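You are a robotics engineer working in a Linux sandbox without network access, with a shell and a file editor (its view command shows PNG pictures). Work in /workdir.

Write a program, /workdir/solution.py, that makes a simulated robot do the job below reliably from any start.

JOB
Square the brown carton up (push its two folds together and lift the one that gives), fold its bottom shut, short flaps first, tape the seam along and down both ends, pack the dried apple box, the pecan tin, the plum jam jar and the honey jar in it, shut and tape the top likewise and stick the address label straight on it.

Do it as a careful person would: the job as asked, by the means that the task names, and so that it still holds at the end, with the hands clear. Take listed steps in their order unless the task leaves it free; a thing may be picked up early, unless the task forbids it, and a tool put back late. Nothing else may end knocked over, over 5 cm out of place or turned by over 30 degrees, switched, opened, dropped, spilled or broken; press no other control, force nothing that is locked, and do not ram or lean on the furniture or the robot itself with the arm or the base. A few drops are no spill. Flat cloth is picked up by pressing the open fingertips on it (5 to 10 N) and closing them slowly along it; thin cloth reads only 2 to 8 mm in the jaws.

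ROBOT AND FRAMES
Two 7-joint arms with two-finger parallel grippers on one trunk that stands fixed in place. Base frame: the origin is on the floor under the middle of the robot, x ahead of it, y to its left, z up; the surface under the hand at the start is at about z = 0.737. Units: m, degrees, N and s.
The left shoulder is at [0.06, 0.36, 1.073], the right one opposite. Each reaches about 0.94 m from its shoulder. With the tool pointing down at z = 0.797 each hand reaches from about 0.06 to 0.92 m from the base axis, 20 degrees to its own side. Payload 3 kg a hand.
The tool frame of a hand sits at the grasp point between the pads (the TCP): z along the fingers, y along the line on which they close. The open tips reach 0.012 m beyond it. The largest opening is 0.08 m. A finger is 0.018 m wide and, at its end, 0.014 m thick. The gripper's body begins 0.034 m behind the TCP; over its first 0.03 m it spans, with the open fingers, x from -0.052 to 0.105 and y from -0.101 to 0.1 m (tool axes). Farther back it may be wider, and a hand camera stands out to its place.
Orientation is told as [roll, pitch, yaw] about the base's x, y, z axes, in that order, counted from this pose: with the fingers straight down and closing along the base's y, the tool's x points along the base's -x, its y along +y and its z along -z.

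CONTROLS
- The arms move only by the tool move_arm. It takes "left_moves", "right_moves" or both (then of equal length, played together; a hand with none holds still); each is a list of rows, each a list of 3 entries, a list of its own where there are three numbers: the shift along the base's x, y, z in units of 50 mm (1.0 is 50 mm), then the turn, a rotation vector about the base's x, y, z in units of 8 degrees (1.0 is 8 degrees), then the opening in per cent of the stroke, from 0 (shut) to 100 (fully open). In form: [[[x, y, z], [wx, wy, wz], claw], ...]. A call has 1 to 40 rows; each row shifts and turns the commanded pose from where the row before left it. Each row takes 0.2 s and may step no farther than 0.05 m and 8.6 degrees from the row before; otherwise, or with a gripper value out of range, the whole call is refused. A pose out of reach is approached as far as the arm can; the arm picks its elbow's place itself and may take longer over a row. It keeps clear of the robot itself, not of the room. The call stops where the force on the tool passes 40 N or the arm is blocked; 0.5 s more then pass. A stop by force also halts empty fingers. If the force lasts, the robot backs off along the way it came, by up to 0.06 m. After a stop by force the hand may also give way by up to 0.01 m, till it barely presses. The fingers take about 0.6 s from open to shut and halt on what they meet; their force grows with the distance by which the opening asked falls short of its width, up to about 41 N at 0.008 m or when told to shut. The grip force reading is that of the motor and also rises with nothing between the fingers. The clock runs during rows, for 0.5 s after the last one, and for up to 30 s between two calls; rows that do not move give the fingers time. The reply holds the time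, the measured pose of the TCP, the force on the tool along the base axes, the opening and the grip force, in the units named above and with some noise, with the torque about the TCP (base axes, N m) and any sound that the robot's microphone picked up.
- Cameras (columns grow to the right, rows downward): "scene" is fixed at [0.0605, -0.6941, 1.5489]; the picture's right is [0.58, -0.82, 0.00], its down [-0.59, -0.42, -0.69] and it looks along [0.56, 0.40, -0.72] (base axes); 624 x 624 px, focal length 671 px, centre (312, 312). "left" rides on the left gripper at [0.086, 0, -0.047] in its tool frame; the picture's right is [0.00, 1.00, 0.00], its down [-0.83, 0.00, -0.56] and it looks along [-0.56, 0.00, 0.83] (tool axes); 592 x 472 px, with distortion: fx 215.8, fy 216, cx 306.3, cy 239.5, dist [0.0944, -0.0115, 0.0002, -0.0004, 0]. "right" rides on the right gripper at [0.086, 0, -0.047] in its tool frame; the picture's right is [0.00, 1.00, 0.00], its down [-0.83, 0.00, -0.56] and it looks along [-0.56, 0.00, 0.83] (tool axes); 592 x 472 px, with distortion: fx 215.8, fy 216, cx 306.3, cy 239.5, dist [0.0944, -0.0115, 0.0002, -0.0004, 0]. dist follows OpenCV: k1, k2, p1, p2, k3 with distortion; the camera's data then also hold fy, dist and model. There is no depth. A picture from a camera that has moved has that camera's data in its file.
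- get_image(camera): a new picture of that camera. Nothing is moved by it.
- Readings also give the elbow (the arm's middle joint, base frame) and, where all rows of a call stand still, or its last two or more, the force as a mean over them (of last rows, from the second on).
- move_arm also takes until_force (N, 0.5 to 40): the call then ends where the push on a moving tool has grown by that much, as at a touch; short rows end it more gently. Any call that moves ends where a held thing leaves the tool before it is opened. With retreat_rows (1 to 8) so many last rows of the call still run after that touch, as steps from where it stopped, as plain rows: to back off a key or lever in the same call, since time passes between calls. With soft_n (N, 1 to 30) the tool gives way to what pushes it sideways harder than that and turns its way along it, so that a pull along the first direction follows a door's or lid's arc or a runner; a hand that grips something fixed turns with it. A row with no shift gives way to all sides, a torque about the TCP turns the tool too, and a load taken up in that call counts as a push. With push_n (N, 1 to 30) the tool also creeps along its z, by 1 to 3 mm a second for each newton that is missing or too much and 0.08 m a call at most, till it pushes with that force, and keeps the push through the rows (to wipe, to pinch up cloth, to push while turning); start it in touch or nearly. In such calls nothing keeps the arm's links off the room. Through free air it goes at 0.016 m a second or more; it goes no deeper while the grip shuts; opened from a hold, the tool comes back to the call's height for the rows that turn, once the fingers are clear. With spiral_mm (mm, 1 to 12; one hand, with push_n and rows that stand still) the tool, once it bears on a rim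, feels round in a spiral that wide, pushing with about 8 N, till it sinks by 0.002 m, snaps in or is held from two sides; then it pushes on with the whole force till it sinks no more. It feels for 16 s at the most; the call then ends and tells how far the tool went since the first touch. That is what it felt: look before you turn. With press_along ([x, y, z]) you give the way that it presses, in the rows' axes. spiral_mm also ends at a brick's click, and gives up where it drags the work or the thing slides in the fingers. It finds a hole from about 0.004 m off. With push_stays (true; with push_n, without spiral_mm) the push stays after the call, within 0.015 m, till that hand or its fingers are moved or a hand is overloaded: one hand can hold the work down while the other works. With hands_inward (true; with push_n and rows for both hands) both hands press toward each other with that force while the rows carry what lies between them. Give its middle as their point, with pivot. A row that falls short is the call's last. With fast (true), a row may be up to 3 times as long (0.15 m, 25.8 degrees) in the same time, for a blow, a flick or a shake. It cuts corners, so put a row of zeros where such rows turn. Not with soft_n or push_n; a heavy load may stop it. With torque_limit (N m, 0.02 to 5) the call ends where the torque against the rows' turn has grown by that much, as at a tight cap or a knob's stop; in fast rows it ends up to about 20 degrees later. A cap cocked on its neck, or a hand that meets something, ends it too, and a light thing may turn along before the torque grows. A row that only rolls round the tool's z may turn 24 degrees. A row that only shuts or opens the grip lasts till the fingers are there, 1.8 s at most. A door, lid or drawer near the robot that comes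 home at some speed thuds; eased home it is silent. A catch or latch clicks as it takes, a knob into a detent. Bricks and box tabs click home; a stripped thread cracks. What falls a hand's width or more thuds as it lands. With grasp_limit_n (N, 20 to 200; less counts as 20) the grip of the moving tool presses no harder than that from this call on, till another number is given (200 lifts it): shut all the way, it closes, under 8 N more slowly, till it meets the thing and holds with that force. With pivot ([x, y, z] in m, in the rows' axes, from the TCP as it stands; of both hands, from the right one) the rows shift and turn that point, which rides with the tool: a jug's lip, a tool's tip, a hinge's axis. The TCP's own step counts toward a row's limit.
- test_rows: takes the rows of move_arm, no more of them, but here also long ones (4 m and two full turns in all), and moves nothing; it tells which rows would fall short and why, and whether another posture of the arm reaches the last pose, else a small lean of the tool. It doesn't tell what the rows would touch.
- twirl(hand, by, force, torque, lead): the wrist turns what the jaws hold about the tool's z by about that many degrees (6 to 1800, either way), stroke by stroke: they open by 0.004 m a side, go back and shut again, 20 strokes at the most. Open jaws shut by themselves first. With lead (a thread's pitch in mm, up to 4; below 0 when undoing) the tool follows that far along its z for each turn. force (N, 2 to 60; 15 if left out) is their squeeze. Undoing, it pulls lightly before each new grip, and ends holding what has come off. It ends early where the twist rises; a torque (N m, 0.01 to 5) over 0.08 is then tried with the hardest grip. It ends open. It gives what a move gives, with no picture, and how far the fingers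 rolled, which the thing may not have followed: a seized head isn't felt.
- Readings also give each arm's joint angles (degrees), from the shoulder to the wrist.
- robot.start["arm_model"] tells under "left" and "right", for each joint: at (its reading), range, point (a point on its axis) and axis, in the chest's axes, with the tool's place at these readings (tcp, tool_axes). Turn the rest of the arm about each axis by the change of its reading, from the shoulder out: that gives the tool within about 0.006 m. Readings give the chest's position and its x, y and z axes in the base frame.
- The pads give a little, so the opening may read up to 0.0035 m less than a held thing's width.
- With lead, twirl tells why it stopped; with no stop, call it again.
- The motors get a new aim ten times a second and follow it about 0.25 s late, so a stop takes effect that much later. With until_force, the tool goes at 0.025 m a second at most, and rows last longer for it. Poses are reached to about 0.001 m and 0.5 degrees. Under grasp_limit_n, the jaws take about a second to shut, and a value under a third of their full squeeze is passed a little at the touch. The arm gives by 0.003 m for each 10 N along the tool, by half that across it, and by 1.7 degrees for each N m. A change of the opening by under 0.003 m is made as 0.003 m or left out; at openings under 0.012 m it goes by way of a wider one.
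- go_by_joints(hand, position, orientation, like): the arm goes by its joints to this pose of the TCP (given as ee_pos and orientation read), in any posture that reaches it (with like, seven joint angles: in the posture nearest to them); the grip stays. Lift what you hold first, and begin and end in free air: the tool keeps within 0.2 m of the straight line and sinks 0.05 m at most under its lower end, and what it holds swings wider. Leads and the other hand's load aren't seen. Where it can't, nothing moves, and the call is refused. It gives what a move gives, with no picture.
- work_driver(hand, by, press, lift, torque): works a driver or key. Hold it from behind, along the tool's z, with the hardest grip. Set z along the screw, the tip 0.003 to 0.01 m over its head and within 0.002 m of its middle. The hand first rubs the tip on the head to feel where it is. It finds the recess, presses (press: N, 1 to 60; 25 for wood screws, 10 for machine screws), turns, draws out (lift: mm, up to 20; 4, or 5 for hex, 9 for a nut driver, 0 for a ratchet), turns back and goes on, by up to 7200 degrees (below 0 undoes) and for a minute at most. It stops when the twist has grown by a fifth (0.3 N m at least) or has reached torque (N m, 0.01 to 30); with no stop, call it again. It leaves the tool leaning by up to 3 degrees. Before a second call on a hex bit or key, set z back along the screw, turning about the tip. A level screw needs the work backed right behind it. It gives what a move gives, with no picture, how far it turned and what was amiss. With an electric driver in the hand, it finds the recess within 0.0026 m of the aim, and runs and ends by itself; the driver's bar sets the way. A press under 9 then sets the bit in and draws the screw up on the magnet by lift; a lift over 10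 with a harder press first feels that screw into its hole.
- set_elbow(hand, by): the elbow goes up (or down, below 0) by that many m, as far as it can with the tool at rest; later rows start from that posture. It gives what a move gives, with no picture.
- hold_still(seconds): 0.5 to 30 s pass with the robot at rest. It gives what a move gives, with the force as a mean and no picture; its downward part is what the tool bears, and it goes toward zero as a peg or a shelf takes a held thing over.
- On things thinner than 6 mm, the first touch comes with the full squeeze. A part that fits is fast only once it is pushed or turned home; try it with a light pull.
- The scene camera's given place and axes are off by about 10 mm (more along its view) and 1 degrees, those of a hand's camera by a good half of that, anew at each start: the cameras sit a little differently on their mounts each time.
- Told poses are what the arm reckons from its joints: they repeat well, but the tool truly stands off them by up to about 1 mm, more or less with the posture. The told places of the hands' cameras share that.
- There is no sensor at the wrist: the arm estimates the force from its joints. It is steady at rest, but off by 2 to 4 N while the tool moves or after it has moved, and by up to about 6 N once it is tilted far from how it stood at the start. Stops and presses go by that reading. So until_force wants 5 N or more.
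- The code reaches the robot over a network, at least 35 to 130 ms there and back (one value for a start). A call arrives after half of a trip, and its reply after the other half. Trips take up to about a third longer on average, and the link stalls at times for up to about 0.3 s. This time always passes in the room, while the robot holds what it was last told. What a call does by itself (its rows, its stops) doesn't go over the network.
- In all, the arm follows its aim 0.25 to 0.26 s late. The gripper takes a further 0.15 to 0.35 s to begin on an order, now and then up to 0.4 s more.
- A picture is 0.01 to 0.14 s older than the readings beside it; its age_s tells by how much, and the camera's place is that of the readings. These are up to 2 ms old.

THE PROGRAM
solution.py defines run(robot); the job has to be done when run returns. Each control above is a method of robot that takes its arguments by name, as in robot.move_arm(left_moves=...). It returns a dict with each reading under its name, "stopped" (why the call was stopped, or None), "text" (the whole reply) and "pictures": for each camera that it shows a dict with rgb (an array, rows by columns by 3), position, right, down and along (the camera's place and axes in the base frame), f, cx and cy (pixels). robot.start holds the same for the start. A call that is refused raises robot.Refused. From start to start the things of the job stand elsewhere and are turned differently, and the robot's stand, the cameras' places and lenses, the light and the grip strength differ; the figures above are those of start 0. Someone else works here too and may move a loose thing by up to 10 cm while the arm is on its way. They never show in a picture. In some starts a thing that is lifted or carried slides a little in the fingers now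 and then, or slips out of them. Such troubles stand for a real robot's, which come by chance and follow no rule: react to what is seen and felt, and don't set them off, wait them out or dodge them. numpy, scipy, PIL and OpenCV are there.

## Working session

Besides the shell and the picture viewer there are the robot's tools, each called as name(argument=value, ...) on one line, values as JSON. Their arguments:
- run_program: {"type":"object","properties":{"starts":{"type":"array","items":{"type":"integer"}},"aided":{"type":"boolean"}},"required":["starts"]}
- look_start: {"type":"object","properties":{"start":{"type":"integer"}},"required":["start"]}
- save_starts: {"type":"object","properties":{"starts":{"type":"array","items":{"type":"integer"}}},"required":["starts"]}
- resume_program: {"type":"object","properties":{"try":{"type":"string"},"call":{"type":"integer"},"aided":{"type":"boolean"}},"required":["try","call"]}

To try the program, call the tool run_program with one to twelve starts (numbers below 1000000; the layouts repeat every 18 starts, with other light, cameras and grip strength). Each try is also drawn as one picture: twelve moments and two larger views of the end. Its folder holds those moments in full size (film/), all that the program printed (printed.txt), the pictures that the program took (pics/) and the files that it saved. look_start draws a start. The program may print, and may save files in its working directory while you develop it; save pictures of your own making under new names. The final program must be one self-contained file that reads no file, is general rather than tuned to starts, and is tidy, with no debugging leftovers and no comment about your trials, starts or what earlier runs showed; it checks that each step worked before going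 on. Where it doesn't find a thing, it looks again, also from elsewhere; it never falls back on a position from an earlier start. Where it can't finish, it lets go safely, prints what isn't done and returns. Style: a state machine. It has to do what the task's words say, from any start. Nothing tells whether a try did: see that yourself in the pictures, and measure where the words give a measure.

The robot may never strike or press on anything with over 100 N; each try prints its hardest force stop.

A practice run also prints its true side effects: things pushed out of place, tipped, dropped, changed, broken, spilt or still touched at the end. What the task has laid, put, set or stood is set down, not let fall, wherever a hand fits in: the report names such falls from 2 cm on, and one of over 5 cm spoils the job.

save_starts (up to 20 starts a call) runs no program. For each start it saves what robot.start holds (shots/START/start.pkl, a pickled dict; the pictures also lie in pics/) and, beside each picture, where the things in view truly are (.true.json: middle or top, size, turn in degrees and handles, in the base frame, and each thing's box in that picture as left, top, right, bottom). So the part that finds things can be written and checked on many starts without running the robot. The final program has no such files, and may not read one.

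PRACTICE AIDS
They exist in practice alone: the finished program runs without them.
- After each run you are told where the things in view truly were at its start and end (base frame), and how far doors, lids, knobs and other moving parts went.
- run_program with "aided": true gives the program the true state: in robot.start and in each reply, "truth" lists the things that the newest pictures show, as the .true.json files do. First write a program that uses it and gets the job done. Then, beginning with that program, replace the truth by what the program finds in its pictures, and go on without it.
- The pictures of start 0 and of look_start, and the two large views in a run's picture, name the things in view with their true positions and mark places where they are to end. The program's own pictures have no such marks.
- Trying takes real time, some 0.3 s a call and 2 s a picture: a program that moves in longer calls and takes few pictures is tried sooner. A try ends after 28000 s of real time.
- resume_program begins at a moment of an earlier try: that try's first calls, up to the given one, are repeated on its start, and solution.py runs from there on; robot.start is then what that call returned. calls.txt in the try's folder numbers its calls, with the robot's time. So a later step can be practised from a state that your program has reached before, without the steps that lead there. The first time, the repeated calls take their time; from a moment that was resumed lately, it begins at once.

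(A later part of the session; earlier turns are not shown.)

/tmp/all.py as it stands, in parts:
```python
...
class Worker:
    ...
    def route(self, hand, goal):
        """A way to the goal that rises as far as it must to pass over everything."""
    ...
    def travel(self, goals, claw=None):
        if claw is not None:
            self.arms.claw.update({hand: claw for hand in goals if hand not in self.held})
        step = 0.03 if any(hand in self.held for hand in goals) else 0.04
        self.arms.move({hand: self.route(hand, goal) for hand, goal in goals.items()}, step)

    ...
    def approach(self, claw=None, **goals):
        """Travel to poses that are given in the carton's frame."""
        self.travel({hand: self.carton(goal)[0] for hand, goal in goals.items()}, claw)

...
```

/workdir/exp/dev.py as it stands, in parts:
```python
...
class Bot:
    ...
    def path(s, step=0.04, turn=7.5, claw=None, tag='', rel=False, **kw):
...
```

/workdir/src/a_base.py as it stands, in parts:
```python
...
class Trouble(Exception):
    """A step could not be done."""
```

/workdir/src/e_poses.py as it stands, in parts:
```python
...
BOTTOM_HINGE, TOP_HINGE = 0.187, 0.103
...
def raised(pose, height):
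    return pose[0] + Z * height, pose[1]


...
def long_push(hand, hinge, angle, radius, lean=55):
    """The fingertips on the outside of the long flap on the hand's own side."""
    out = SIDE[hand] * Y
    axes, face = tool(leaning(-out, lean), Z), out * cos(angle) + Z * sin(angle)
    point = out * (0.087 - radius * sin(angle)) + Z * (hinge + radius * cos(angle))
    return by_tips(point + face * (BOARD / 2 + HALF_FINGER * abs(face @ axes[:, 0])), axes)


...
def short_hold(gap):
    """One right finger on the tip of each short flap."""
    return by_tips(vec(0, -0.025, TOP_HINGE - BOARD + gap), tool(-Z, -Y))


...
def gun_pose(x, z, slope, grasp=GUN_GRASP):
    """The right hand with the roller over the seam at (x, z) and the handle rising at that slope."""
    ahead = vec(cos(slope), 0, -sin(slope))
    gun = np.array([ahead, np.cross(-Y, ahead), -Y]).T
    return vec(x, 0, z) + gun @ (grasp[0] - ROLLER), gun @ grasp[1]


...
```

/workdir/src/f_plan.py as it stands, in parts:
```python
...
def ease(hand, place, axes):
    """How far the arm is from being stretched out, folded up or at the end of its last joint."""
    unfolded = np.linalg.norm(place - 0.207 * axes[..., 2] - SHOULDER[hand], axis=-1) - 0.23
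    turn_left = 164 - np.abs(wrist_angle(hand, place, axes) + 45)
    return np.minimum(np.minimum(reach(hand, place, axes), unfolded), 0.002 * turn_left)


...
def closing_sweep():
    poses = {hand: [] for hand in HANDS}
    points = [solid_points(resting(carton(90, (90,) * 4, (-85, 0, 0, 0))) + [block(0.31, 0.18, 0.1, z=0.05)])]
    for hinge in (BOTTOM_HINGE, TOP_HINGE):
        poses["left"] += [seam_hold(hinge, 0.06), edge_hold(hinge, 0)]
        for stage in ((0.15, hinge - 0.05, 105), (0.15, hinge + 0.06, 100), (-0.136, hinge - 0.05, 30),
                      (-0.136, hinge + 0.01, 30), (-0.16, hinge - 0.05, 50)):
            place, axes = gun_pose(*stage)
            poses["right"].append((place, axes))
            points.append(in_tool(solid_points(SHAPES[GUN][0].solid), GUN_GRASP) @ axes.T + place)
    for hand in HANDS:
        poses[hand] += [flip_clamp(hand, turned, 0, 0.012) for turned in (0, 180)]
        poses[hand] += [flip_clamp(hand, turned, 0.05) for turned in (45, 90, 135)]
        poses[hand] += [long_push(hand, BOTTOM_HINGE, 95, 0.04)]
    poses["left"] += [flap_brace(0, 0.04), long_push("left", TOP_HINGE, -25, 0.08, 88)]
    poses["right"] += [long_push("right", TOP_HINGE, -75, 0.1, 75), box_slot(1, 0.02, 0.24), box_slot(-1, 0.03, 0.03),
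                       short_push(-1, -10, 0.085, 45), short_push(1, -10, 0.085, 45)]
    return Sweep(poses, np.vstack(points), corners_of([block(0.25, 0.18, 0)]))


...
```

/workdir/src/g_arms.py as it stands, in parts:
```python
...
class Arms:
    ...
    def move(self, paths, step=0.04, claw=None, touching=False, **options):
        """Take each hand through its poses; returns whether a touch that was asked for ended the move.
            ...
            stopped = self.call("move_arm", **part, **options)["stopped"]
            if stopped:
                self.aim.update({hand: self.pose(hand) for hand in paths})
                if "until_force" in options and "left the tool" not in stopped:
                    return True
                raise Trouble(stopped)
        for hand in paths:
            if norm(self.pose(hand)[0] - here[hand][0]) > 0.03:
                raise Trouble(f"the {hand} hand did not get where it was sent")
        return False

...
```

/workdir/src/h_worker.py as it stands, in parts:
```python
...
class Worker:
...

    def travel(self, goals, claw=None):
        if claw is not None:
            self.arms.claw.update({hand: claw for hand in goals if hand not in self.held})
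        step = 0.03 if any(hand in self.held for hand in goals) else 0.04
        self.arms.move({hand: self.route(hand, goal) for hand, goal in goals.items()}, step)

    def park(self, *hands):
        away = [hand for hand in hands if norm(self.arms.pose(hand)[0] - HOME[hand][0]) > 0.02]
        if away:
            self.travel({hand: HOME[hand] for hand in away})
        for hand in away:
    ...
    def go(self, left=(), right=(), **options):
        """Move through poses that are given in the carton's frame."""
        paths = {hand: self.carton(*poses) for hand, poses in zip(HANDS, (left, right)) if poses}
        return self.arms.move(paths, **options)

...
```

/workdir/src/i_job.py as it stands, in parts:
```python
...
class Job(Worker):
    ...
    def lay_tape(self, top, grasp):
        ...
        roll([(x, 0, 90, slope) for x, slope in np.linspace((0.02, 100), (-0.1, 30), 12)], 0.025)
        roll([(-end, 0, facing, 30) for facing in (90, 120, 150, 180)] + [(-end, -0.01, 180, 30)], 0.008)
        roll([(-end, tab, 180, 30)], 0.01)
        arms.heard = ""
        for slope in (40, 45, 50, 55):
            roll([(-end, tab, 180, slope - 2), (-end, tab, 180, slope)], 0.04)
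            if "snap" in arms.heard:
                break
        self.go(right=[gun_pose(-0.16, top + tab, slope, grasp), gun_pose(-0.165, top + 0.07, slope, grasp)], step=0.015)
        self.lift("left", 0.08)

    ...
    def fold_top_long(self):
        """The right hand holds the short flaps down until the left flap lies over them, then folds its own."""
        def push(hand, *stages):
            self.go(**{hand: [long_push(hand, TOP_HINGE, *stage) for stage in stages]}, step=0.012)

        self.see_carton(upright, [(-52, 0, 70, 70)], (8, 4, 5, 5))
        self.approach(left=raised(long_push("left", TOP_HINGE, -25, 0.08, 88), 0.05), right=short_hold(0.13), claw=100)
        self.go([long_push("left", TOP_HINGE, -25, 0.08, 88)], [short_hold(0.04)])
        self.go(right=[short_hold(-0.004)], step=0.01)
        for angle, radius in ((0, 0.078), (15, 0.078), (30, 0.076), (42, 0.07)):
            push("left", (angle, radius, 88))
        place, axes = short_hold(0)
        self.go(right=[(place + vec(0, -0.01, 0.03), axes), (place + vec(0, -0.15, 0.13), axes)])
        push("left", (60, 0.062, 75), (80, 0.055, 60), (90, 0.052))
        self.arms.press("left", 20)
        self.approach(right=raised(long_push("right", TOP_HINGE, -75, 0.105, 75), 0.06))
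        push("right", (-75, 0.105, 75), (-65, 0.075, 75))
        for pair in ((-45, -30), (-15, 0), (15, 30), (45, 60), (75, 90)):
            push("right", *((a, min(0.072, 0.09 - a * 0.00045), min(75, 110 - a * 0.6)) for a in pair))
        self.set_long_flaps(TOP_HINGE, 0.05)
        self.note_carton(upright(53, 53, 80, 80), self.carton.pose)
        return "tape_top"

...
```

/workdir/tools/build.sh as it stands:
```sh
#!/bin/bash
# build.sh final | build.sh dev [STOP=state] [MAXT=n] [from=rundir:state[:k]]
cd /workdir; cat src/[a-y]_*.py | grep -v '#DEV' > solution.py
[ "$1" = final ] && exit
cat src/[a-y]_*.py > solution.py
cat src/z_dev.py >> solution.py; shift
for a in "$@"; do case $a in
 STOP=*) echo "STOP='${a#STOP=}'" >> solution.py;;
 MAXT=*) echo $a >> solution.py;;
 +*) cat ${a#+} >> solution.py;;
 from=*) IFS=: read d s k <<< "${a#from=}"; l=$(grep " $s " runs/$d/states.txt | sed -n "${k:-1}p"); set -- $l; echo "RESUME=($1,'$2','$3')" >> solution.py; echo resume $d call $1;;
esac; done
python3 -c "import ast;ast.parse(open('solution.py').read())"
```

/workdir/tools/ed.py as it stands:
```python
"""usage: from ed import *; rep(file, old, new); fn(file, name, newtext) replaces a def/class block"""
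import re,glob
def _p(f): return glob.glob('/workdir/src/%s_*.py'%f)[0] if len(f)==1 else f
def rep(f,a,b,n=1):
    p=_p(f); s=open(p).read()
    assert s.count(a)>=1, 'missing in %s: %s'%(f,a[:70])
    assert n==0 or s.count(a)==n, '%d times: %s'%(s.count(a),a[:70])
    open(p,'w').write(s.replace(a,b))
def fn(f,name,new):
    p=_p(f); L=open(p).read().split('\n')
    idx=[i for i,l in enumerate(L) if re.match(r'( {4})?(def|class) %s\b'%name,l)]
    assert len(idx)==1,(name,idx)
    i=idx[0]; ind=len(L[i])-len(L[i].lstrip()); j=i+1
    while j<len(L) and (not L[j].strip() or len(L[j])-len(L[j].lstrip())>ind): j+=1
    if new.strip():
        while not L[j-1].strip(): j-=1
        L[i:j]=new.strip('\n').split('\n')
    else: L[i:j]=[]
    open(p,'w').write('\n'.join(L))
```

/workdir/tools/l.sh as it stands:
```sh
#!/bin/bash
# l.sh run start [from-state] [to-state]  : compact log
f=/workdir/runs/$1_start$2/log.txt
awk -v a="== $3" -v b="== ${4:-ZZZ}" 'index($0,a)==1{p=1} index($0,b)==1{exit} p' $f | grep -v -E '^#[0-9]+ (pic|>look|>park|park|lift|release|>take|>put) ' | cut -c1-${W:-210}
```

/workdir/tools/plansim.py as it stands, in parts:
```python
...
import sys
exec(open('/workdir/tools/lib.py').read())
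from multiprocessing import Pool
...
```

resume_program(try="051_start3", call=200, aided=true)

```text
start 3: the program ran to its end; ended at 812 s after 180 calls; force stops 0; side effects: none; picture: runs/052_start3/film.png
truly, at the start (base frame, m): brown carton middle [0.637, -0.069, 0.748], turned -83.0 degrees; dried apple box middle [0.531, 0.323, 0.764], turned 49.0 degrees; brown carton inside top [0.593, -0.075, 0.835], turned -83.0 degrees; pecan tin middle [0.662, 0.188, 0.762], turned 19.0 degrees; plum jam jar middle [0.628, 0.27, 0.775], turned 92.0 degrees; honey jar middle [0.555, 0.163, 0.775], turned 120.0 degrees; address label middle [0.788, 0.193, 0.822], turned -109.0 degrees; brown carton back bottom flap middle [0.565, -0.25, 0.758], turned to 0.0 degrees (shut 90.0, open 0.0); brown carton front bottom flap middle [0.544, -0.081, 0.748], turned to 0.0 degrees (shut 90.0, open 0.0); brown carton left bottom flap middle [0.543, -0.046, 0.755], turned to 0.0 degrees (shut 90.0, open 0.0); brown carton back wall middle [0.658, -0.238, 0.758], turned to 178.0 degrees (shut 90.0, open 0.0); brown carton left wall middle [0.633, -0.035, 0.755], turned to 2.0 degrees (shut 90.0, open 0.0); brown carton back top flap middle [0.752, -0.226, 0.758], turned to 0.0 degrees (shut 90.0, open 0.0); brown carton front top flap middle [0.73, -0.058, 0.748], turned to 0.0 degrees (shut 90.0, open 0.0); brown carton left top flap middle [0.722, -0.023, 0.755], turned to 0.0 degrees (shut 90.0, open 0.0); label feeder middle [0.812, 0.184, 0.784], turned -109.0 degrees
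truly, at the end (base frame, m): brown carton middle [0.615, -0.272, 0.799], turned 173.0 degrees; dried apple box middle [0.529, -0.198, 0.771], turned -96.0 degrees; brown carton inside top [0.626, -0.186, 0.754], turned 173.0 degrees; pecan tin middle [0.712, -0.223, 0.769], turned -95.0 degrees; plum jam jar middle [0.631, -0.145, 0.779], turned 128.0 degrees; honey jar middle [0.622, -0.22, 0.779], turned -22.0 degrees; address label middle [0.788, 0.193, 0.822], turned -109.0 degrees; brown carton front top flap middle [0.611, -0.304, 0.878], turned to -49.7 degrees (shut 90.0, open 0.0); brown carton back top flap middle [0.63, -0.099, 0.893], turned to 0.0 degrees (shut 90.0, open 0.0); brown carton right top flap middle [0.544, -0.174, 0.853], turned to 79.9 degrees (shut 90.0, open 0.0); brown carton left top flap middle [0.701, -0.197, 0.853], turned to 79.8 degrees (shut 90.0, open 0.0); brown carton right wall middle [0.502, -0.17, 0.799], turned to 87.7 degrees (shut 90.0, open 0.0); brown carton back wall middle [0.63, -0.099, 0.799], turned to 92.3 degrees (shut 90.0, open 0.0); brown carton left wall middle [0.743, -0.2, 0.799], turned to 87.7 degrees (shut 90.0, open 0.0); brown carton front bottom flap middle [0.62, -0.229, 0.748], turned to 90.1 degrees (shut 90.0, open 0.0); brown carton right bottom flap middle [0.545, -0.174, 0.752], turned to 89.8 degrees (shut 90.0, open 0.0)
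truly, parts that move: brown carton back bottom flap turns from 90 (shut) to 0 (open) degrees: 0 at the start, 0 to 90.3 on the way, 90.1 at the end; brown carton front bottom flap turns from 90 (shut) to 0 (open) degrees: 0 at the start, 0 to 90.3 on the way, 90.1 at the end; brown carton left bottom flap turns from 90 (shut) to 0 (open) degrees: 0 at the start, 0 to 90 on the way, 89.8 at the end; brown carton back wall turns from 90 (shut) to 0 (open) degrees: 178 at the start, 92.3 to 178 on the way, 92.3 at the end; brown carton left wall turns from 90 (shut) to 0 (open) degrees: 2 at the start, 2 to 87.7 on the way, 87.7 at the end; brown carton back top flap turns from 90 (shut) to 0 (open) degrees: 0 at the start, -5.2 to 1.7 on the way, 0 at the end; brown carton front top flap turns from 90 (shut) to 0 (open) degrees: 0 at the start, -86.2 to 0.8 on the way, -49.7 at the end; brown carton left top flap turns from 90 (shut) to 0 (open) degrees: 0 at the start, -1.5 to 133.8 on the way, 79.8 at the end
```

```bash
cd /workdir && W=150 tools/l.sh 052 3 splay | sed -E 's/ (lw|rw|bw)8[0-9]//g'
```

```text
== splay @200 t448 real206
   see carton 0.621,-0.181,-5.865 [1.3 1.4 1.4 0.7] trust 0.76 err 3,-1 yaw 0.1 | 
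#204 >approach L 655,-98,972 F1,-1,-1 w32 c612,-267,799 y174 t90 
#205 splay L 654,-97,923 F-0,-1,-1 w32 c612,-267,799 y174 t90 
#206 splay L 654,-97,923 F-0,-1,-1 w3 c612,-267,799 y174 t90 
#207 splay L 655,-92,923 F1,-1,-2 w3 btf-3 c614,-268,801 y174 t91 
#208 >approach R 614,-245,982 F-0,-4,-0 w80 btf-3 c613,-267,799 y174 t90 
#209 splay R 611,-273,919 F2,4,-2 w80 btf-4 ftf-12 c613,-270,799 y174 t90 
#210 splay R 606,-327,869 F2,2,5 w80 btf-5 ftf-85 c612,-271,799 y174 t90 
#211 splay L 654,-95,923 F-1,-4,-1 w3 | R 606,-327,868 F2,2,5 w80 btf-5 ftf-86 c612,-271,799 y174 t90 
#212 splay R 606,-318,989 F0,-2,-1 w80 btf-3 ftf-49 c613,-267,799 y174 t90 
#213 splay L 655,-97,923 F-1,1,0 w3 ftf-49 c613,-268,799 y174 t90 
#214 splay L 655,-97,923 F-0,0,-0 w32 ftf-49 c613,-268,799 y174 t90 
#215 splay L 654,-97,982 F-2,-2,-2 w32 ftf-49 c613,-268,799 y174 t90 
   see carton 0.622,-0.183,-5.655 [-47.6   0.    1.7   0.2] trust 0.75 err 3,-2 yaw 0.3 | ftf-49
== pack @218 t483 real261
   see dried apple box 0.530,0.322,48.491 trust 0.98 shape0 err -1,-1 -0.5
   see dried apple box 0.530,0.319,48.582 trust 0.86 shape0 err -1,-4 -0.4
#225 take L 518,304,778 F0,-1,1 w71  c613,-268,799 y174 t90 
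#226 take L 518,304,778 F0,-1,0 w51  c613,-268,799 y174 t90 
#227 take L 513,299,806 F0,-0,-2 w50  c613,-268,799 y174 t90 
#229 put L 600,79,778 F-0,-2,-0 w50  c613,-268,799 y174 t90 
#231 put L 586,78,845 F0,-0,0 w71  c613,-268,799 y174 t90 
== pack @231 t511 real294
   see dried apple box 0.622,0.080,4.819 trust 0.97 shape0 err -1,-1 0.8
   see carton 0.621,-0.183,-5.697 [-47.8   0.1   1.4   0.4] trust 0.73 err 3,-2 yaw 0.3 | ftf-49
   see dried apple box 0.621,0.082,4.265 trust 0.97 shape0 err -2,1 0.3
#241 take R 628,82,773 F-0,-2,-2 w70 c613,-268,799 y174 t90 
#242 take R 628,82,773 F-0,-2,-1 w51 c613,-268,799 y174 t90 
#243 take R 628,82,802 F-2,-3,-1 w51 c613,-268,799 y174 t90 
#244 >approach R 608,-208,990 F-0,-1,-2 w51 ftf-49 c613,-268,799 y174 t90 
#245 pack_box R 608,-208,833 F-1,-2,-1 w51 ftf-49 c613,-268,799 y174 t90 
#246 pack_box R 593,-207,783 F-2,-2,-2 w51 ftf-49 c613,-268,799 y174 t90 
#248 pack_box R 600,-208,818 F1,-2,-1 w68 M0.1,0.3,-0.3 ftf-49 c613,-268,799 y174 t90 
#249 pack_box R 635,-211,811 F-1,1,0 w0 ftf-49 c615,-268,799 y174 t90 
#250 pack_box R 635,-211,811 F-1,1,0 w0 ftf-49 c615,-268,799 y174 t90 
#251 pack_box R 611,-208,782 F1,-1,0 w0 ftf-49 c615,-268,799 y174 t90 
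#252 pack_box R 611,-208,782 F2,-1,0 w40 ftf-49 c615,-268,799 y174 t90 
#253 pack_box R 611,-208,783 F1,-0,-0 w80 ftf-49 c615,-268,799 y174 t90 
#254 pack_box R 606,-209,783 F-0,-0,0 w80 ftf-49 c614,-268,799 y174 t90 
#255 pack_box R 619,-208,976 F0,-1,-1 w72 ftf-49 c614,-268,799 y174 t90 
== pack @255 t558 real345
   see pecan tin 0.736,0.361,153.710 trust 0.92 shape0 err -1,0 -0.3
   see pecan tin 0.734,0.360,153.712 trust 0.96 shape0 err -3,-1 -0.3
#263 take L 734,360,769 F-1,-1,1 w71   
#264 take L 734,360,769 F-1,-1,0 w54   
#265 take L 740,358,798 F-1,-1,-2 w54   
#267 put L 660,80,769 F1,0,-0 w54  
#269 put L 666,93,838 F-0,-1,-2 w70  
== pack @269 t588 real379
   see pecan tin 0.660,0.082,64.234 trust 0.90 shape0 err -1,0 0.2
   see carton 0.623,-0.183,-5.595 [-47.9   0.1   0.3  -0.2] trust 0.68 err 3,-2 yaw 0.4 | ftf-49
   see pecan tin 0.659,0.081,63.641 trust 0.89 shape0 err -2,-1 -0.4
#279 take R 661,86,769 F1,-1,0 w70 c614,-268,799 y174 t90 
#280 take R 661,86,769 F2,-1,0 w54 c614,-268,799 y174 t90 
#281 take R 661,87,799 F0,-3,-0 w54 c614,-268,799 y174 t90 
#282 >approach R 623,-210,991 F0,-2,-2 w54 ftf-49 c614,-268,799 y174 t90 
#283 pack_box R 623,-210,829 F1,-2,-1 w54 ftf-49 c614,-268,799 y174 t90 
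#284 pack_box R 639,-212,779 F2,-1,-1 w54 ftf-49 c619,-269,799 y175 t90 
#286 pack_box R 632,-211,814 F1,-1,0 w68 ftf-49 c619,-269,799 y175 t90 
#287 pack_box R 596,-208,811 F-1,-1,-3 w0 ftf-49 c618,-269,799 y175 t90 
#288 pack_box R 596,-208,811 F-1,-1,-3 w0 ftf-49 c618,-269,799 y175 t90 
#289 pack_box R 628,-211,782 F-2,-3,-1 w0 ftf-49 c618,-269,799 y175 t90 
#290 pack_box R 628,-211,782 F-2,-3,-1 w40 ftf-49 c618,-269,799 y175 t90 
#291 pack_box R 628,-211,782 F-2,-3,-1 w80 ftf-49 c618,-269,799 y175 t90 
#292 pack_box R 633,-211,783 F0,-2,0 w80 ftf-49 c619,-269,799 y175 t90 
#293 pack_box R 620,-210,977 F0,0,-0 w72 ftf-49 c619,-269,799 y175 t90 
== pack @293 t636 real436
   see plum jam jar 0.626,0.270,-0.443 trust 0.98 shape0 err -2,-0 0.0
   see plum jam jar 0.625,0.269,0.376 trust 0.83 shape0 err -3,-1 0.0
#301 take L 625,269,793 F-1,-0,0 w70   
#302 take L 625,269,793 F-1,-0,0 w50   
#303 take L 626,269,822 F-0,0,-4 w50   
#305 put L 619,140,793 F1,-0,-2 w50  
#307 put L 620,140,863 F0,-0,-2 w70  
== pack @307 t663 real466
   see plum jam jar 0.620,0.139,-0.307 trust 1.00 shape0 err -1,-0 0.0
   see carton 0.627,-0.184,-5.388 [-47.9  -0.   -1.   -0.5] trust 0.72 err 3,-1 yaw -0.4 | ftf-49
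   see plum jam jar 0.620,0.139,0.227 trust 0.93 shape0 err -1,0 0.0
#317 take R 621,138,792 F0,-1,-0 w70 c619,-269,799 y175 t90 
#318 take R 620,139,792 F1,-2,-0 w50 c619,-269,799 y175 t90 
#319 take R 615,134,821 F1,0,0 w50 c619,-269,799 y175 t90 
#320 >approach R 631,-145,1013 F-2,1,-1 w50 ftf-49 c619,-269,799 y175 t90 
#321 pack_jar R 630,-143,859 F-0,0,-2 w50 c619,-269,799 y175 t90 
#322 pack_jar R 631,-145,807 F0,-0,-2 w50 c619,-270,799 y175 t90 
#323 pack_jar R 630,-144,798 F-2,-0,-2 w50 c619,-270,799 y175 t90 
#325 pack_jar R 630,-144,986 F1,-1,-3 w68 ftf-49 c619,-270,799 y175 t90 
== pack @325 t699 real507
   see honey jar 0.519,0.159,-0.170 trust 1.00 shape0 err -2,-0 0.0
   see carton 0.626,-0.185,-5.125 [-47.5   0.1  -1.   -0.1] trust 0.74 err 3,-2 yaw -0.1 | ftf-49
   see honey jar 0.520,0.159,-1.180 trust 0.92 shape0 err -1,0 0.0
#335 take R 520,159,793 F1,-1,0 w70  c619,-270,799 y175 t90 
#336 take R 520,159,793 F1,-1,0 w50  c619,-270,799 y175 t90 
#337 take R 518,157,822 F0,-1,-2 w50  c619,-270,799 y175 t90 
#338 >approach R 624,-217,1012 F0,-1,-3 w50 ftf-49 c619,-270,799 y175 t90 
#339 pack_jar R 623,-216,858 F1,-2,-3 w50 M0.1,0.4,-0.3 ftf-49 c619,-270,799 y175 t90 
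#340 pack_jar R 624,-217,808 F0,-2,-1 w50 ftf-49 c619,-270,799 y175 t90 
#341 pack_jar R 624,-216,798 F0,-1,0 w50 ftf-49 c619,-270,799 y175 t90 
#343 pack_jar R 622,-217,987 F1,-2,-1 w68 ftf-49 c619,-270,799 y175 t90 
== fold_top_short @343 t736 real550
   see carton 0.626,-0.185,-5.150 [-47.7   0.1  -0.8  -0.4] trust 0.72 err 3,-1 yaw -0.1 | ftf-49
#348 >approach R 480,-198,991 F-1,0,-1 w32 ftf-49 c619,-270,799 y175 t90 
#349 fold_top_short R 480,-198,931 F-0,-1,-2 w32 ftf-49 c619,-270,799 y175 t90 
#350 fold_top_short R 508,-200,933 F-5,-1,-2 w32 ftf-49 rtf12 c620,-270,799 y175 t90 
#351 fold_top_short R 537,-202,924 F-2,0,1 w32 ftf-49 rtf28 c627,-271,799 y175 t90 
#352 fold_top_short R 556,-204,911 F-1,0,0 w32 ftf-49 rtf44 c627,-272,799 y175 t90 
#353 fold_top_short R 561,-206,893 F-3,-0,1 w32 ftf-49 rtf61 c627,-272,799 y175 t90 
#354 fold_top_short R 557,-205,875 F3,-2,4 w32 ftf-49 rtf75 c627,-272,799 y175 t90 
#355 fold_top_short R 554,-204,858 F4,-2,5 w32 ftf-49 rtf92 c627,-272,799 y175 t90 
#356 fold_top_short R 551,-204,843 F3,-1,4 w32 ftf-51 rtf116 c627,-272,799 y175 t90 
#357 fold_top_short R 546,-204,832 F0,0,9 w32 M-0.5,0.1,-0.1 ftf-63 rtf134 c627,-272,799 y175 t90 
#358 fold_top_short L 369,500,1100 F-0,-0,-1 w80 | R 546,-204,832 F0,0,8 w32 M-0.5,0.1,-0.1 ftf-63 rtf134 c627,-272,799 y175 t90 
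#359 fold_top_short R 539,-203,982 F0,-0,0 w32 e4 ftf-49 rtf80 c615,-274,799 y173 t90 
   see carton 0.623,-0.189,-6.442 [-48.1   0.2  -2.3  70. ] trust 0.76 err 1,-1 yaw 0.6 | ftf-49 rtf80
#365 >approach R 765,-231,991 F2,-1,4 w32 M0.0,0.6,0.2 ftf-49 rtf80 c615,-274,799 y173 t90 
#366 fold_top_short R 764,-230,932 F1,-0,3 w32 M0.1,0.5,0.5 ftf-49 rtf80 c615,-274,799 y173 t90 
#367 fold_top_short R 735,-228,932 F4,-1,2 w32 ftf-49 ltf12 rtf80 c615,-274,799 y173 t90 
#368 fold_top_short R 707,-225,925 F5,-4,5 w32 M0.1,0.5,0.3 ftf-49 ltf27 rtf79 c609,-271,799 y173 t90 
#369 fold_top_short R 688,-222,911 F2,-4,5 w32 M-0.0,0.4,0.4 ftf-49 ltf43 rtf79 c609,-271,799 y173 t90 
#370 fold_top_short R 683,-220,893 F3,-1,2 w32 ftf-49 ltf60 rtf79 c609,-271,799 y173 t90 
#371 fold_top_short R 688,-222,874 F-0,-0,5 w32 ftf-49 ltf76 rtf79 c609,-271,799 y173 t90 
#372 fold_top_short R 689,-222,858 F-2,-0,6 w32 ftf-49 ltf93 rtf79 c609,-272,799 y173 t90 
#373 fold_top_short R 692,-222,844 F-1,0,6 w32 M-0.5,0.2,-0.0 ftf-53 ltf115 rtf79 c610,-272,799 y173 t90 
#374 fold_top_short R 698,-223,833 F-2,-1,10 w32 ftf-65 ltf133 rtf79 c610,-272,799 y173 t90 
#375 fold_top_short L 370,500,1100 F1,0,-2 w80 | R 698,-223,832 F-2,-1,9 w32 ftf-65 ltf133 rtf79 c610,-272,799 y173 t90 
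#376 fold_top_short R 705,-224,981 F-0,-1,1 w32 e4 ftf-49 ltf79 rtf79 c615,-272,799 y173 t90 
== fold_top_long @376 t803 real637
   see carton 0.622,-0.187,-6.148 [-48.1  -0.5  70.1  70. ] trust 0.84 err -0,-1 yaw 0.9 | ftf-49 ltf79 rtf79
#380 >approach L 559,-68,1112 F0,-1,-1 w80 e163 | R 607,-226,1014 F-0,0,2 w80 e33 ftf-49 ltf79 rtf79 c615,-272,799 y173 t90 !! left hand out of r
    joints 4,16,38,98,4,61,9 -48,14,65,119,-16,57,-54
TROUBLE fold_top_long the left hand did not get where it was sent
END fold_top_long t812 real646
```

```bash
cd /workdir && grep '^#380' runs/052_start3/log.txt | cut -c130-; ls runs/052_start3/film
```

```text
!! left hand out of reach, approached as far as the arm can: row 6 (row 6: the arm would meet the other arm; short by 0.005 m and 4.0 degrees)
00_309s.png
01_343s.png
02_362s.png
03_407s.png
04_454s.png
05_479s.png
06_534s.png
07_565s.png
08_628s.png
09_697s.png
10_734s.png
11_812s.png
```

View /workdir/runs/052_start3/film.png

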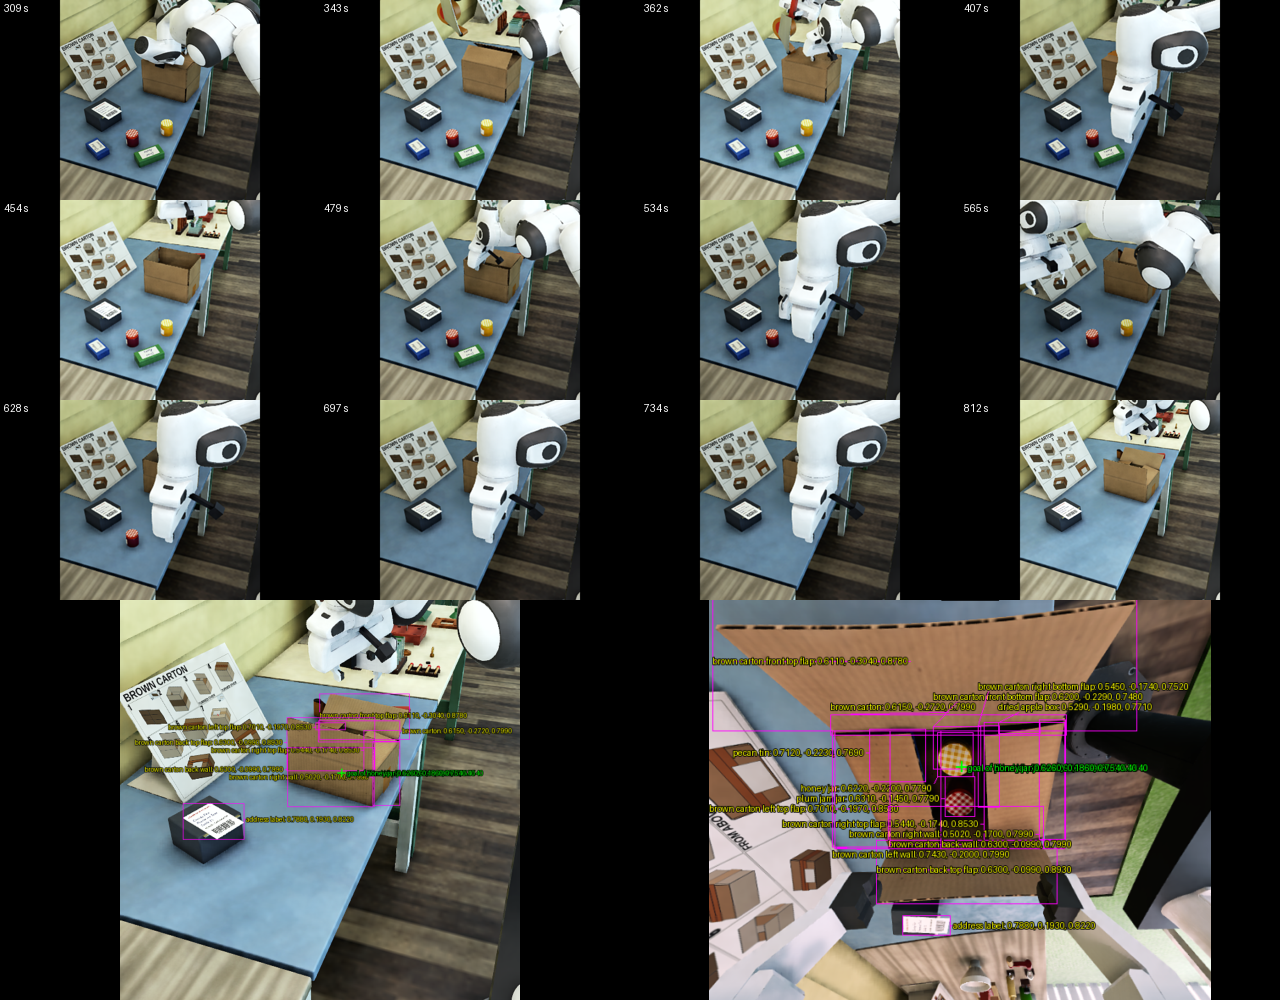

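```bash
cd /workdir && cat > /tmp/p.py <<'E'
import sys; sys.path.insert(0,'/workdir/tools')
from ed import *
rep('a','''    """A step could not be done."""
''','''    """A step could not be done."""


class FellShort(Trouble):
    """A hand did not get where it was sent."""
''')
rep('g','raise Trouble(f"the {hand} hand did not get','raise FellShort(f"the {hand} hand did not get')
rep('h','''        self.arms.move({hand: self.route(hand, goal) for hand, goal in goals.items()}, step)
''','''        try:
            self.arms.move({hand: self.route(hand, goal) for hand, goal in goals.items()}, step)
        except FellShort:
            for hand, goal in goals.items():
                self.arms.move({hand: self.route(hand, goal)}, step)
''')
rep('h','''    def travel(self, goals, claw=None):
''','''    def travel(self, goals, claw=None):
        """Take the hands to their goals together, or else one after the other."""
''')
rep('i','''        self.approach(left=raised(long_push("left", TOP_HINGE, -25, 0.08, 88), 0.05), right=short_hold(0.13), claw=100)
        self.go([long_push("left", TOP_HINGE, -25, 0.08, 88)], [short_hold(0.04)])
''','''        self.approach(left=long_push("left", TOP_HINGE, -25, 0.08, 88), claw=100)
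        self.approach(right=short_hold(0.11), claw=100)
        self.go(right=[short_hold(0.04)])
''')
E
python3 /tmp/p.py && tools/build.sh dev MAXT=0 from=052_start3:fold_top_long
```

```text
resume 052_start3 call 376
```

resume_program(try="052_start3", call=376, aided=true)

```text
start 3: the program ran to its end; ended at 938 s after 60 calls; force stops 0; side effects: pp carton back top is still touched; pp gun is still touched; picture: runs/053_start3/film.png
truly, at the start (base frame, m): brown carton middle [0.637, -0.069, 0.748], turned -83.0 degrees; dried apple box middle [0.531, 0.323, 0.764], turned 49.0 degrees; brown carton inside top [0.593, -0.075, 0.835], turned -83.0 degrees; pecan tin middle [0.662, 0.188, 0.762], turned 19.0 degrees; plum jam jar middle [0.628, 0.27, 0.775], turned 92.0 degrees; honey jar middle [0.555, 0.163, 0.775], turned 120.0 degrees; address label middle [0.788, 0.193, 0.822], turned -109.0 degrees; brown carton back bottom flap middle [0.565, -0.25, 0.758], turned to 0.0 degrees (shut 90.0, open 0.0); brown carton front bottom flap middle [0.544, -0.081, 0.748], turned to 0.0 degrees (shut 90.0, open 0.0); brown carton left bottom flap middle [0.543, -0.046, 0.755], turned to 0.0 degrees (shut 90.0, open 0.0); brown carton back wall middle [0.658, -0.238, 0.758], turned to 178.0 degrees (shut 90.0, open 0.0); brown carton left wall middle [0.633, -0.035, 0.755], turned to 2.0 degrees (shut 90.0, open 0.0); brown carton back top flap middle [0.752, -0.226, 0.758], turned to 0.0 degrees (shut 90.0, open 0.0); brown carton front top flap middle [0.73, -0.058, 0.748], turned to 0.0 degrees (shut 90.0, open 0.0); brown carton left top flap middle [0.722, -0.023, 0.755], turned to 0.0 degrees (shut 90.0, open 0.0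); label feeder middle [0.812, 0.184, 0.784], turned -109.0 degrees
truly, at the end (base frame, m): brown carton middle [0.617, -0.279, 0.799], turned 173.0 degrees; address label middle [0.788, 0.193, 0.822], turned -109.0 degrees; brown carton back top flap middle [0.626, -0.149, 0.849], turned to 90.3 degrees (shut 90.0, open 0.0); brown carton back wall middle [0.631, -0.106, 0.799], turned to 92.2 degrees (shut 90.0, open 0.0); red tape gun middle [0.389, -0.169, 1.014], turned -6.0 degrees; brown carton left top flap middle [0.702, -0.203, 0.846], turned to 90.0 degrees (shut 90.0, open 0.0); brown carton right top flap middle [0.546, -0.182, 0.846], turned to 90.0 degrees (shut 90.0, open 0.0); brown carton front top flap middle [0.622, -0.236, 0.849], turned to 90.3 degrees (shut 90.0, open 0.0); brown carton back bottom flap middle [0.626, -0.149, 0.748], turned to 90.0 degrees (shut 90.0, open 0.0); brown carton left wall middle [0.745, -0.207, 0.799], turned to 87.8 degrees (shut 90.0, open 0.0); brown carton right wall middle [0.503, -0.179, 0.799], turned to 87.8 degrees (shut 90.0, open 0.0); label feeder middle [0.812, 0.184, 0.784], turned -109.0 degrees; leaflet middle [1.024, -0.142, 0.879], turned -97.0 degrees
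truly, parts that move: brown carton back bottom flap turns from 90 (shut) to 0 (open) degrees: 0 at the start, 0 to 90.1 on the way, 90 at the end; brown carton front bottom flap turns from 90 (shut) to 0 (open) degrees: 0 at the start, 0 to 90.1 on the way, 90 at the end; brown carton left bottom flap turns from 90 (shut) to 0 (open) degrees: 0 at the start, 0 to 89.8 on the way, 89.7 at the end; brown carton back wall turns from 90 (shut) to 0 (open) degrees: 178 at the start, 92.2 to 178 on the way, 92.2 at the end; brown carton left wall turns from 90 (shut) to 0 (open) degrees: 2 at the start, 2 to 87.8 on the way, 87.8 at the end; brown carton back top flap turns from 90 (shut) to 0 (open) degrees: 0 at the start, -5.2 to 90.3 on the way, 90.3 at the end; brown carton front top flap turns from 90 (shut) to 0 (open) degrees: 0 at the start, -86.2 to 90.3 on the way, 90.3 at the end; brown carton left top flap turns from 90 (shut) to 0 (open) degrees: 0 at the start, 0 to 95 on the way, 90 at the end
```

```bash
cd /workdir && sed -i "s/| cut -c1-\${W:-210}/| sed -E 's\/ (lw|rw|bw)8[0-9]\/\/g; s\/ t90\/\/; s\/ w80\/\/g' | cut -c1-\${W:-260}/" tools/l.sh && tools/l.sh 053 3 fold_top_long
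```

```text
== fold_top_long @376 t803 real383
   see carton 0.623,-0.188,-6.385 [-47.9  -0.5  70.1  70. ] trust 0.84 err -0,-1 yaw 0.6 | ftf-49 ltf79 rtf80
#380 >approach L 638,-50,919 F-1,-2,-3 ltf79 rtf80 c615,-273,799 y173 
#381 >approach R 620,-212,967 F-1,-2,1 ftf-49 ltf79 rtf80 c615,-273,799 y173 
#382 fold_top_long R 620,-213,898 F-0,-0,-0 ftf-49 ltf79 rtf80 c615,-273,799 y173 
#383 fold_top_long R 620,-212,854 F-2,-1,0 ftf-49 ltf94 rtf94 c615,-273,799 y173 
#384 fold_top_long L 634,-86,928 F0,-1,-4 ftf-49 ltf94 rtf95 c615,-273,799 y173 
#385 fold_top_long L 632,-104,927 F-2,3,-3 btf9 ftf-49 ltf95 rtf95 c617,-279,799 y173 
#386 fold_top_long L 631,-122,921 F-1,3,2 btf26 ftf-49 ltf94 rtf95 c617,-279,799 y173 
#387 fold_top_long L 630,-130,908 F-1,1,5 btf38 ftf-49 ltf94 rtf95 c617,-279,799 y173 
#388 fold_top_long R 604,-361,987 F0,-0,1 btf38 ftf-49 ltf83 rtf88 c617,-279,799 y173 
#389 fold_top_long L 627,-145,866 F-1,-1,6 ftf-49 c617,-279,799 y173 
#390 fold_top_long L 628,-145,866 F-1,-0,20 ftf-49 c617,-279,799 y173 
#391 >approach R 600,-389,929 F-2,-3,-2 ftf-49 c617,-279,799 y173 
#392 fold_top_long R 604,-358,875 F-1,-2,-4 M0.5,-0.3,0.2 ftf-49 c617,-279,799 y173 
#393 fold_top_long R 607,-329,910 F1,-3,-5 M0.5,-0.2,0.3 ftf-27 c617,-279,799 y173 
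#394 fold_top_long R 611,-290,925 F-3,-6,-4 ftf2 c617,-279,799 y173 
#395 fold_top_long R 616,-254,917 F-1,-6,-2 ftf32 c617,-279,799 y173 
#396 fold_top_long R 618,-233,894 F0,-3,3 M0.3,-0.4,0.5 e3 ftf61 c617,-279,799 y173 
#397 fold_top_long R 618,-235,867 F1,-2,5 M0.1,-0.1,0.5 ftf88 c617,-279,799 y173 
#398 set_long_flaps L 629,-142,865 F-1,-2,23 | R 618,-233,865 F1,-4,10 M0.4,-0.0,0.4  c617,-279,799 y173 
#399 set_long_flaps L 629,-142,865 F-1,-2,23 | R 618,-233,865 F1,-4,10 M0.4,-0.1,0.4  c617,-279,799 y173 
#400 set_long_flaps L 639,-30,947 F1,-2,-3 e14 | R 605,-344,956 F-2,-2,-2 e5 btf53 ftf53 ltf88 rtf88 c617,-279,799 y173 
== tape_top @400 t861 real464
   see carton 0.624,-0.193,-6.388 [51.7 57.1] trust 0.91 err 0,-1 yaw 0.6 | btf53 ftf53 ltf88 rtf88
   see tape gun 0.709,-0.494,20.725 trust 0.80 shape0 err -0,-0 -0.3
   see tape gun 0.708,-0.495,20.363 trust 0.76 shape0 err -1,-0 -0.6
#409 take R 635,-551,776 F1,-1,1 w48 btf53 ftf53 ltf88 rtf88 c617,-279,799 y173 
#410 take R 635,-550,776 F-1,0,-1 w22 btf53 ftf53 ltf88 rtf88 c617,-279,799 y173 
#411 take R 636,-551,805 F0,0,-6 w22 M-0.2,0.5,-0.1 btf53 ftf53 ltf88 rtf88 c617,-279,799 y173 
#412 >approach R 849,-219,1136 F-3,-4,-7 w22 M0.5,-0.2,0.2 btf53 ftf53 ltf88 rtf88 c617,-279,799 y173 
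   held gun [-1.5  2.1  0.4] 0.62 true [ 2.3 -0.5  1. ]
#415 >approach L 574,-188,937 F0,-0,-1 btf53 ftf53 ltf88 rtf88 c617,-279,799 y173 
#416 hold L 575,-188,872 F0,-1,8 e5 btf82 ftf83 c617,-279,799 y173 
#417 hold L 575,-189,865 F-6,5,24 w79 e7 c617,-279,799 y173 
#418 lay_tape R 860,-222,983 F-1,-1,-8 w22 M0.4,-0.4,0.5 c617,-279,799 y173 
#419 lay_tape R 851,-220,982 F1,-2,-6 w22 M0.3,-0.1,0.7 c617,-279,799 y173 
#420 lay_tape R 839,-219,983 F3,-2,-7 w22 M0.2,-0.6,0.7 c617,-279,799 y173 
#421 lay_tape R 837,-219,983 F5,-3,-8 w22 M0.3,-0.8,0.8 c617,-279,799 y173 !! heard: rip
#422 lay_tape R 836,-219,983 F6,-4,-7 w22 M0.3,-1.1,0.7 c617,-279,799 y173 
#423 lay_tape R 835,-219,1032 F6,-4,-5 w22 M0.2,-1.1,0.7 c617,-279,799 y173 !! heard: rip
#424 lay_tape R 725,-207,1062 F-0,0,-7 w22 M0.5,-0.1,0.5 c617,-279,799 y173 !! heard: rip
#425 lay_tape R 726,-207,1061 F2,-3,-4 w22 M0.4,-0.3,0.7 e12 c617,-279,799 y173 !! stopped in row 5 (right hand): the force on the tool changed by as much as was asked; the commanded pose now lies on the row's line, as far along as the tool got
   shift 2.0 higher 0.2
#426 lay_tape R 709,-205,1050 F-0,-3,1 w22 c617,-279,799 y173 !! heard: rip
#427 lay_tape L 574,-187,888 F-1,-2,-2 e14 c617,-279,799 y173 
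#428 lay_tape L 590,-38,921 F0,-2,-2 c617,-279,799 y173 
#429 >approach L 633,-124,936 F-0,-2,-2 c617,-279,799 y173 
#430 hold L 632,-124,866 F-1,-1,-0 c617,-279,799 y173 
#431 hold L 634,-124,866 F-1,-1,20 c617,-279,799 y173 
#432 lay_tape R 372,-168,985 F0,-3,-0 w22 M0.1,-1.1,0.4 c617,-279,799 y173 !! heard: rip, rip, rip
#433 lay_tape R 340,-164,968 F-4,-2,-8 w22 M0.7,0.5,0.5 c617,-279,799 y173 !! heard: rip, rip
#434 lay_tape R 340,-164,928 F-2,-1,-6 w22 M0.3,0.4,0.4 c617,-279,799 y173 
#435 lay_tape R 366,-167,953 F-2,-4,-8 w22 M0.6,0.6,0.7 c617,-279,799 y173 !! heard: snap, rip
#436 lay_tape R 337,-163,1036 F-1,-2,-8 w22 M0.4,0.2,0.3 e37 c617,-279,799 y173 !! right hand out of reach, approached as far as the arm can: row 8 (row 8: joint 4 at its end (1 is at the shoulder); short by 0.008 m and 0.0 degrees)
    joints 23,-28,-25,174,90,77,-20
TROUBLE tape_top the right hand did not get where it was sent
END tape_top t938 real612
```

```bash
cd /workdir && grep -c 'joint 4' runs/051_start3/log.txt; cat > /tmp/p.py <<'E'
import sys; sys.path.insert(0,'/workdir/tools')
from ed import *
rep('f','axis=-1) - 0.23','axis=-1) - 0.25')
rep('f','(-0.16, hinge - 0.05, 50)):','(-0.155, hinge - 0.05, 45)):')
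rep('i','''        self.go(right=[gun_pose(-0.16, top + tab, slope, grasp), gun_pose(-0.165, top + 0.07, slope, grasp)], step=0.015)
''','''        away = ((-0.155, tab, max(slope, 45)), (-0.155, 0, 55), (-0.15, 0.07, 80))
        self.go(right=[gun_pose(x, top + z, slope, grasp) for x, z, slope in away], step=0.015)
''')
E
python3 /tmp/p.py && cat tools/plansim.py | head -60
```

```text
0
"""kinematic test of the goods planner on the 18 layouts with nudges"""
import sys
exec(open('/workdir/tools/lib.py').read())
from multiprocessing import Pool
class R: start=pickle.load(open('/workdir/shots/0/start.pkl','rb')); Refused=KeyError
class S(Job):
    def park(s,*a): pass
    def look(s,*a,**k): return []
    def see_carton(s,*a,**k): return [0,0,0,0]
    def locate(s,n,*a,**k): return s.room.things[n]
    def take(s,n,h,choose,**k):
        g=choose(s.room.things[n]); s.held[h]=n,s.room.things.pop(n),g; return g
    def put(s,h,p):
        n,f,g=s.held.pop(h); s.room.things[n]=Found(f.shape,p+s.rng.normal(0,1,3)*(.0015,.0015,1),s.room.table,1); s.ops.append(h[0].upper()+n[:2])
    def slide(s,h,f,g,goal,*a): s.ops.append('slide'+('' if f is s.carton else '-box'))
    def pack_box(s,*a): s.held.pop('right')
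    pack_jar=pack_box
def one(a):
    i,k=a; j=S(R()); j.room,flat=world(i); j.note_carton(lying_carton(2),flat); j.ops=[]; j.rng=rng=np.random.default_rng(i*100+k)
    for _ in range(200 if k else 0):
        n=GOODS[rng.integers(4)]; f=j.room.things[n]; g=Found(f.shape,f.pose+heading(rng.uniform(0,360))*rng.uniform(.04,.1)+Z*rng.uniform(-20,20),j.room.table,1)
        if j.room.clearance(solid_points(g.blocks),j.room.others(n))>.005 and distance(g.origin,j.room.top)<-.05 and norm(g.origin[:2])<.9: j.room.things[n]=g; break
    t=time.time()
    try:
        while True:
            j.visits['lay_out']+=1
            if j.lay_out()!='lay_out': break
        j.ops.append('|'); j.note_carton(upright(-52,-5,0,0),j.spot); j.reserved=np.zeros((0,3))
        for _ in range(12):
            if j.pack()!='pack': break
        r='ok'
    except Trouble as e: r='FAIL '+str(e)
    return i,k,r,'%.0fs'%(time.time()-t),' '.join(j.ops)
if __name__=='__main__':
    res=Pool(os.cpu_count()).map(one,[(i,k) for k in range(int(sys.argv[1])) for i in range(18)])
    for r in res:
        if r[1]==0 and len(sys.argv)>2 or r[2]!='ok': print(*r)
    print(sum(r[2]=='ok' for r in res),'of',len(res))
```

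```bash
cd /workdir && sed -i "s/j.ops.append('|');/j.ops.append('| spot %s %.0f %.0f |'%(np.round(j.spot,2).tolist(),1000*j.room.margins(j.closing,j.spot[None])[0][0],1000*j.room.margins(j.squaring,j.carton.pose[None])[0][0]));/" tools/plansim.py && cd /tmp && time python3 /workdir/tools/plansim.py 3 v; cd /workdir; tools/build.sh dev MAXT=0 from=053_start3:tape_top
```

```text
0 0 ok 4s Lho Ldr slide | spot [0.57, -0.16, 10.0] 11 23 | Ldr Lpe
1 0 ok 2s Lho Lpl Lpe | spot [0.61, -0.28, -5.0] 14 15 |
2 0 ok 3s slide | spot [0.56, -0.17, 10.0] 11 26 | Lpe
3 0 ok 2s Lho | spot [0.62, -0.24, -5.0] 11 12 | Ldr slide-box Lpl
4 0 ok 5s Lpl Ldr slide | spot [0.64, -0.2, -10.0] 7 26 | Ldr slide-box Lpe Lpl Lho
5 0 ok 5s Lho Lpl Ldr slide | spot [0.57, -0.13, 10.0] 13 21 | Lpl Lho
6 0 ok 4s Lho slide | spot [0.51, -0.31, 5.0] 3 21 |
7 0 ok 5s Lho Lpe Ldr slide | spot [0.55, -0.11, 15.0] 15 22 | Lpe Lho
8 0 ok 5s Lho Ldr slide | spot [0.52, -0.05, 20.0] 12 24 | Ldr slide-box Lpl
9 0 ok 4s Lho Lpl slide | spot [0.52, -0.32, 5.0] 6 22 | Lpe
10 0 ok 5s Lpl slide | spot [0.55, -0.21, 10.0] 12 25 | Lpe Lpl
11 0 ok 3s Lpl slide | spot [0.57, -0.27, 5.0] 22 23 |
12 0 ok 3s slide | spot [0.61, -0.15, 0.0] 9 22 | Ldr Lpe
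13 0 ok 3s Lho Lpl | spot [0.58, -0.29, 0.0] 19 21 | slide-box Lpl Lho
14 0 ok 3s Lpl slide | spot [0.48, -0.38, 0.0] -1 27 | Lpe
15 0 ok 4s Lho Rpl Lpe slide | spot [0.64, -0.23, -10.0] 10 23 | Lpe Rpl Lho
16 0 ok 4s Lho Lpl slide | spot [0.6, -0.2, 0.0] 8 23 | Lpe Lpl Lho
17 0 ok 4s Lho slide | spot [0.48, -0.29, 35.0] 6 25 | slide-box
54 of 54
resume 053_start3 call 400
real	1m45.340s
user	3m21.060s
sys	0m6.450s
```

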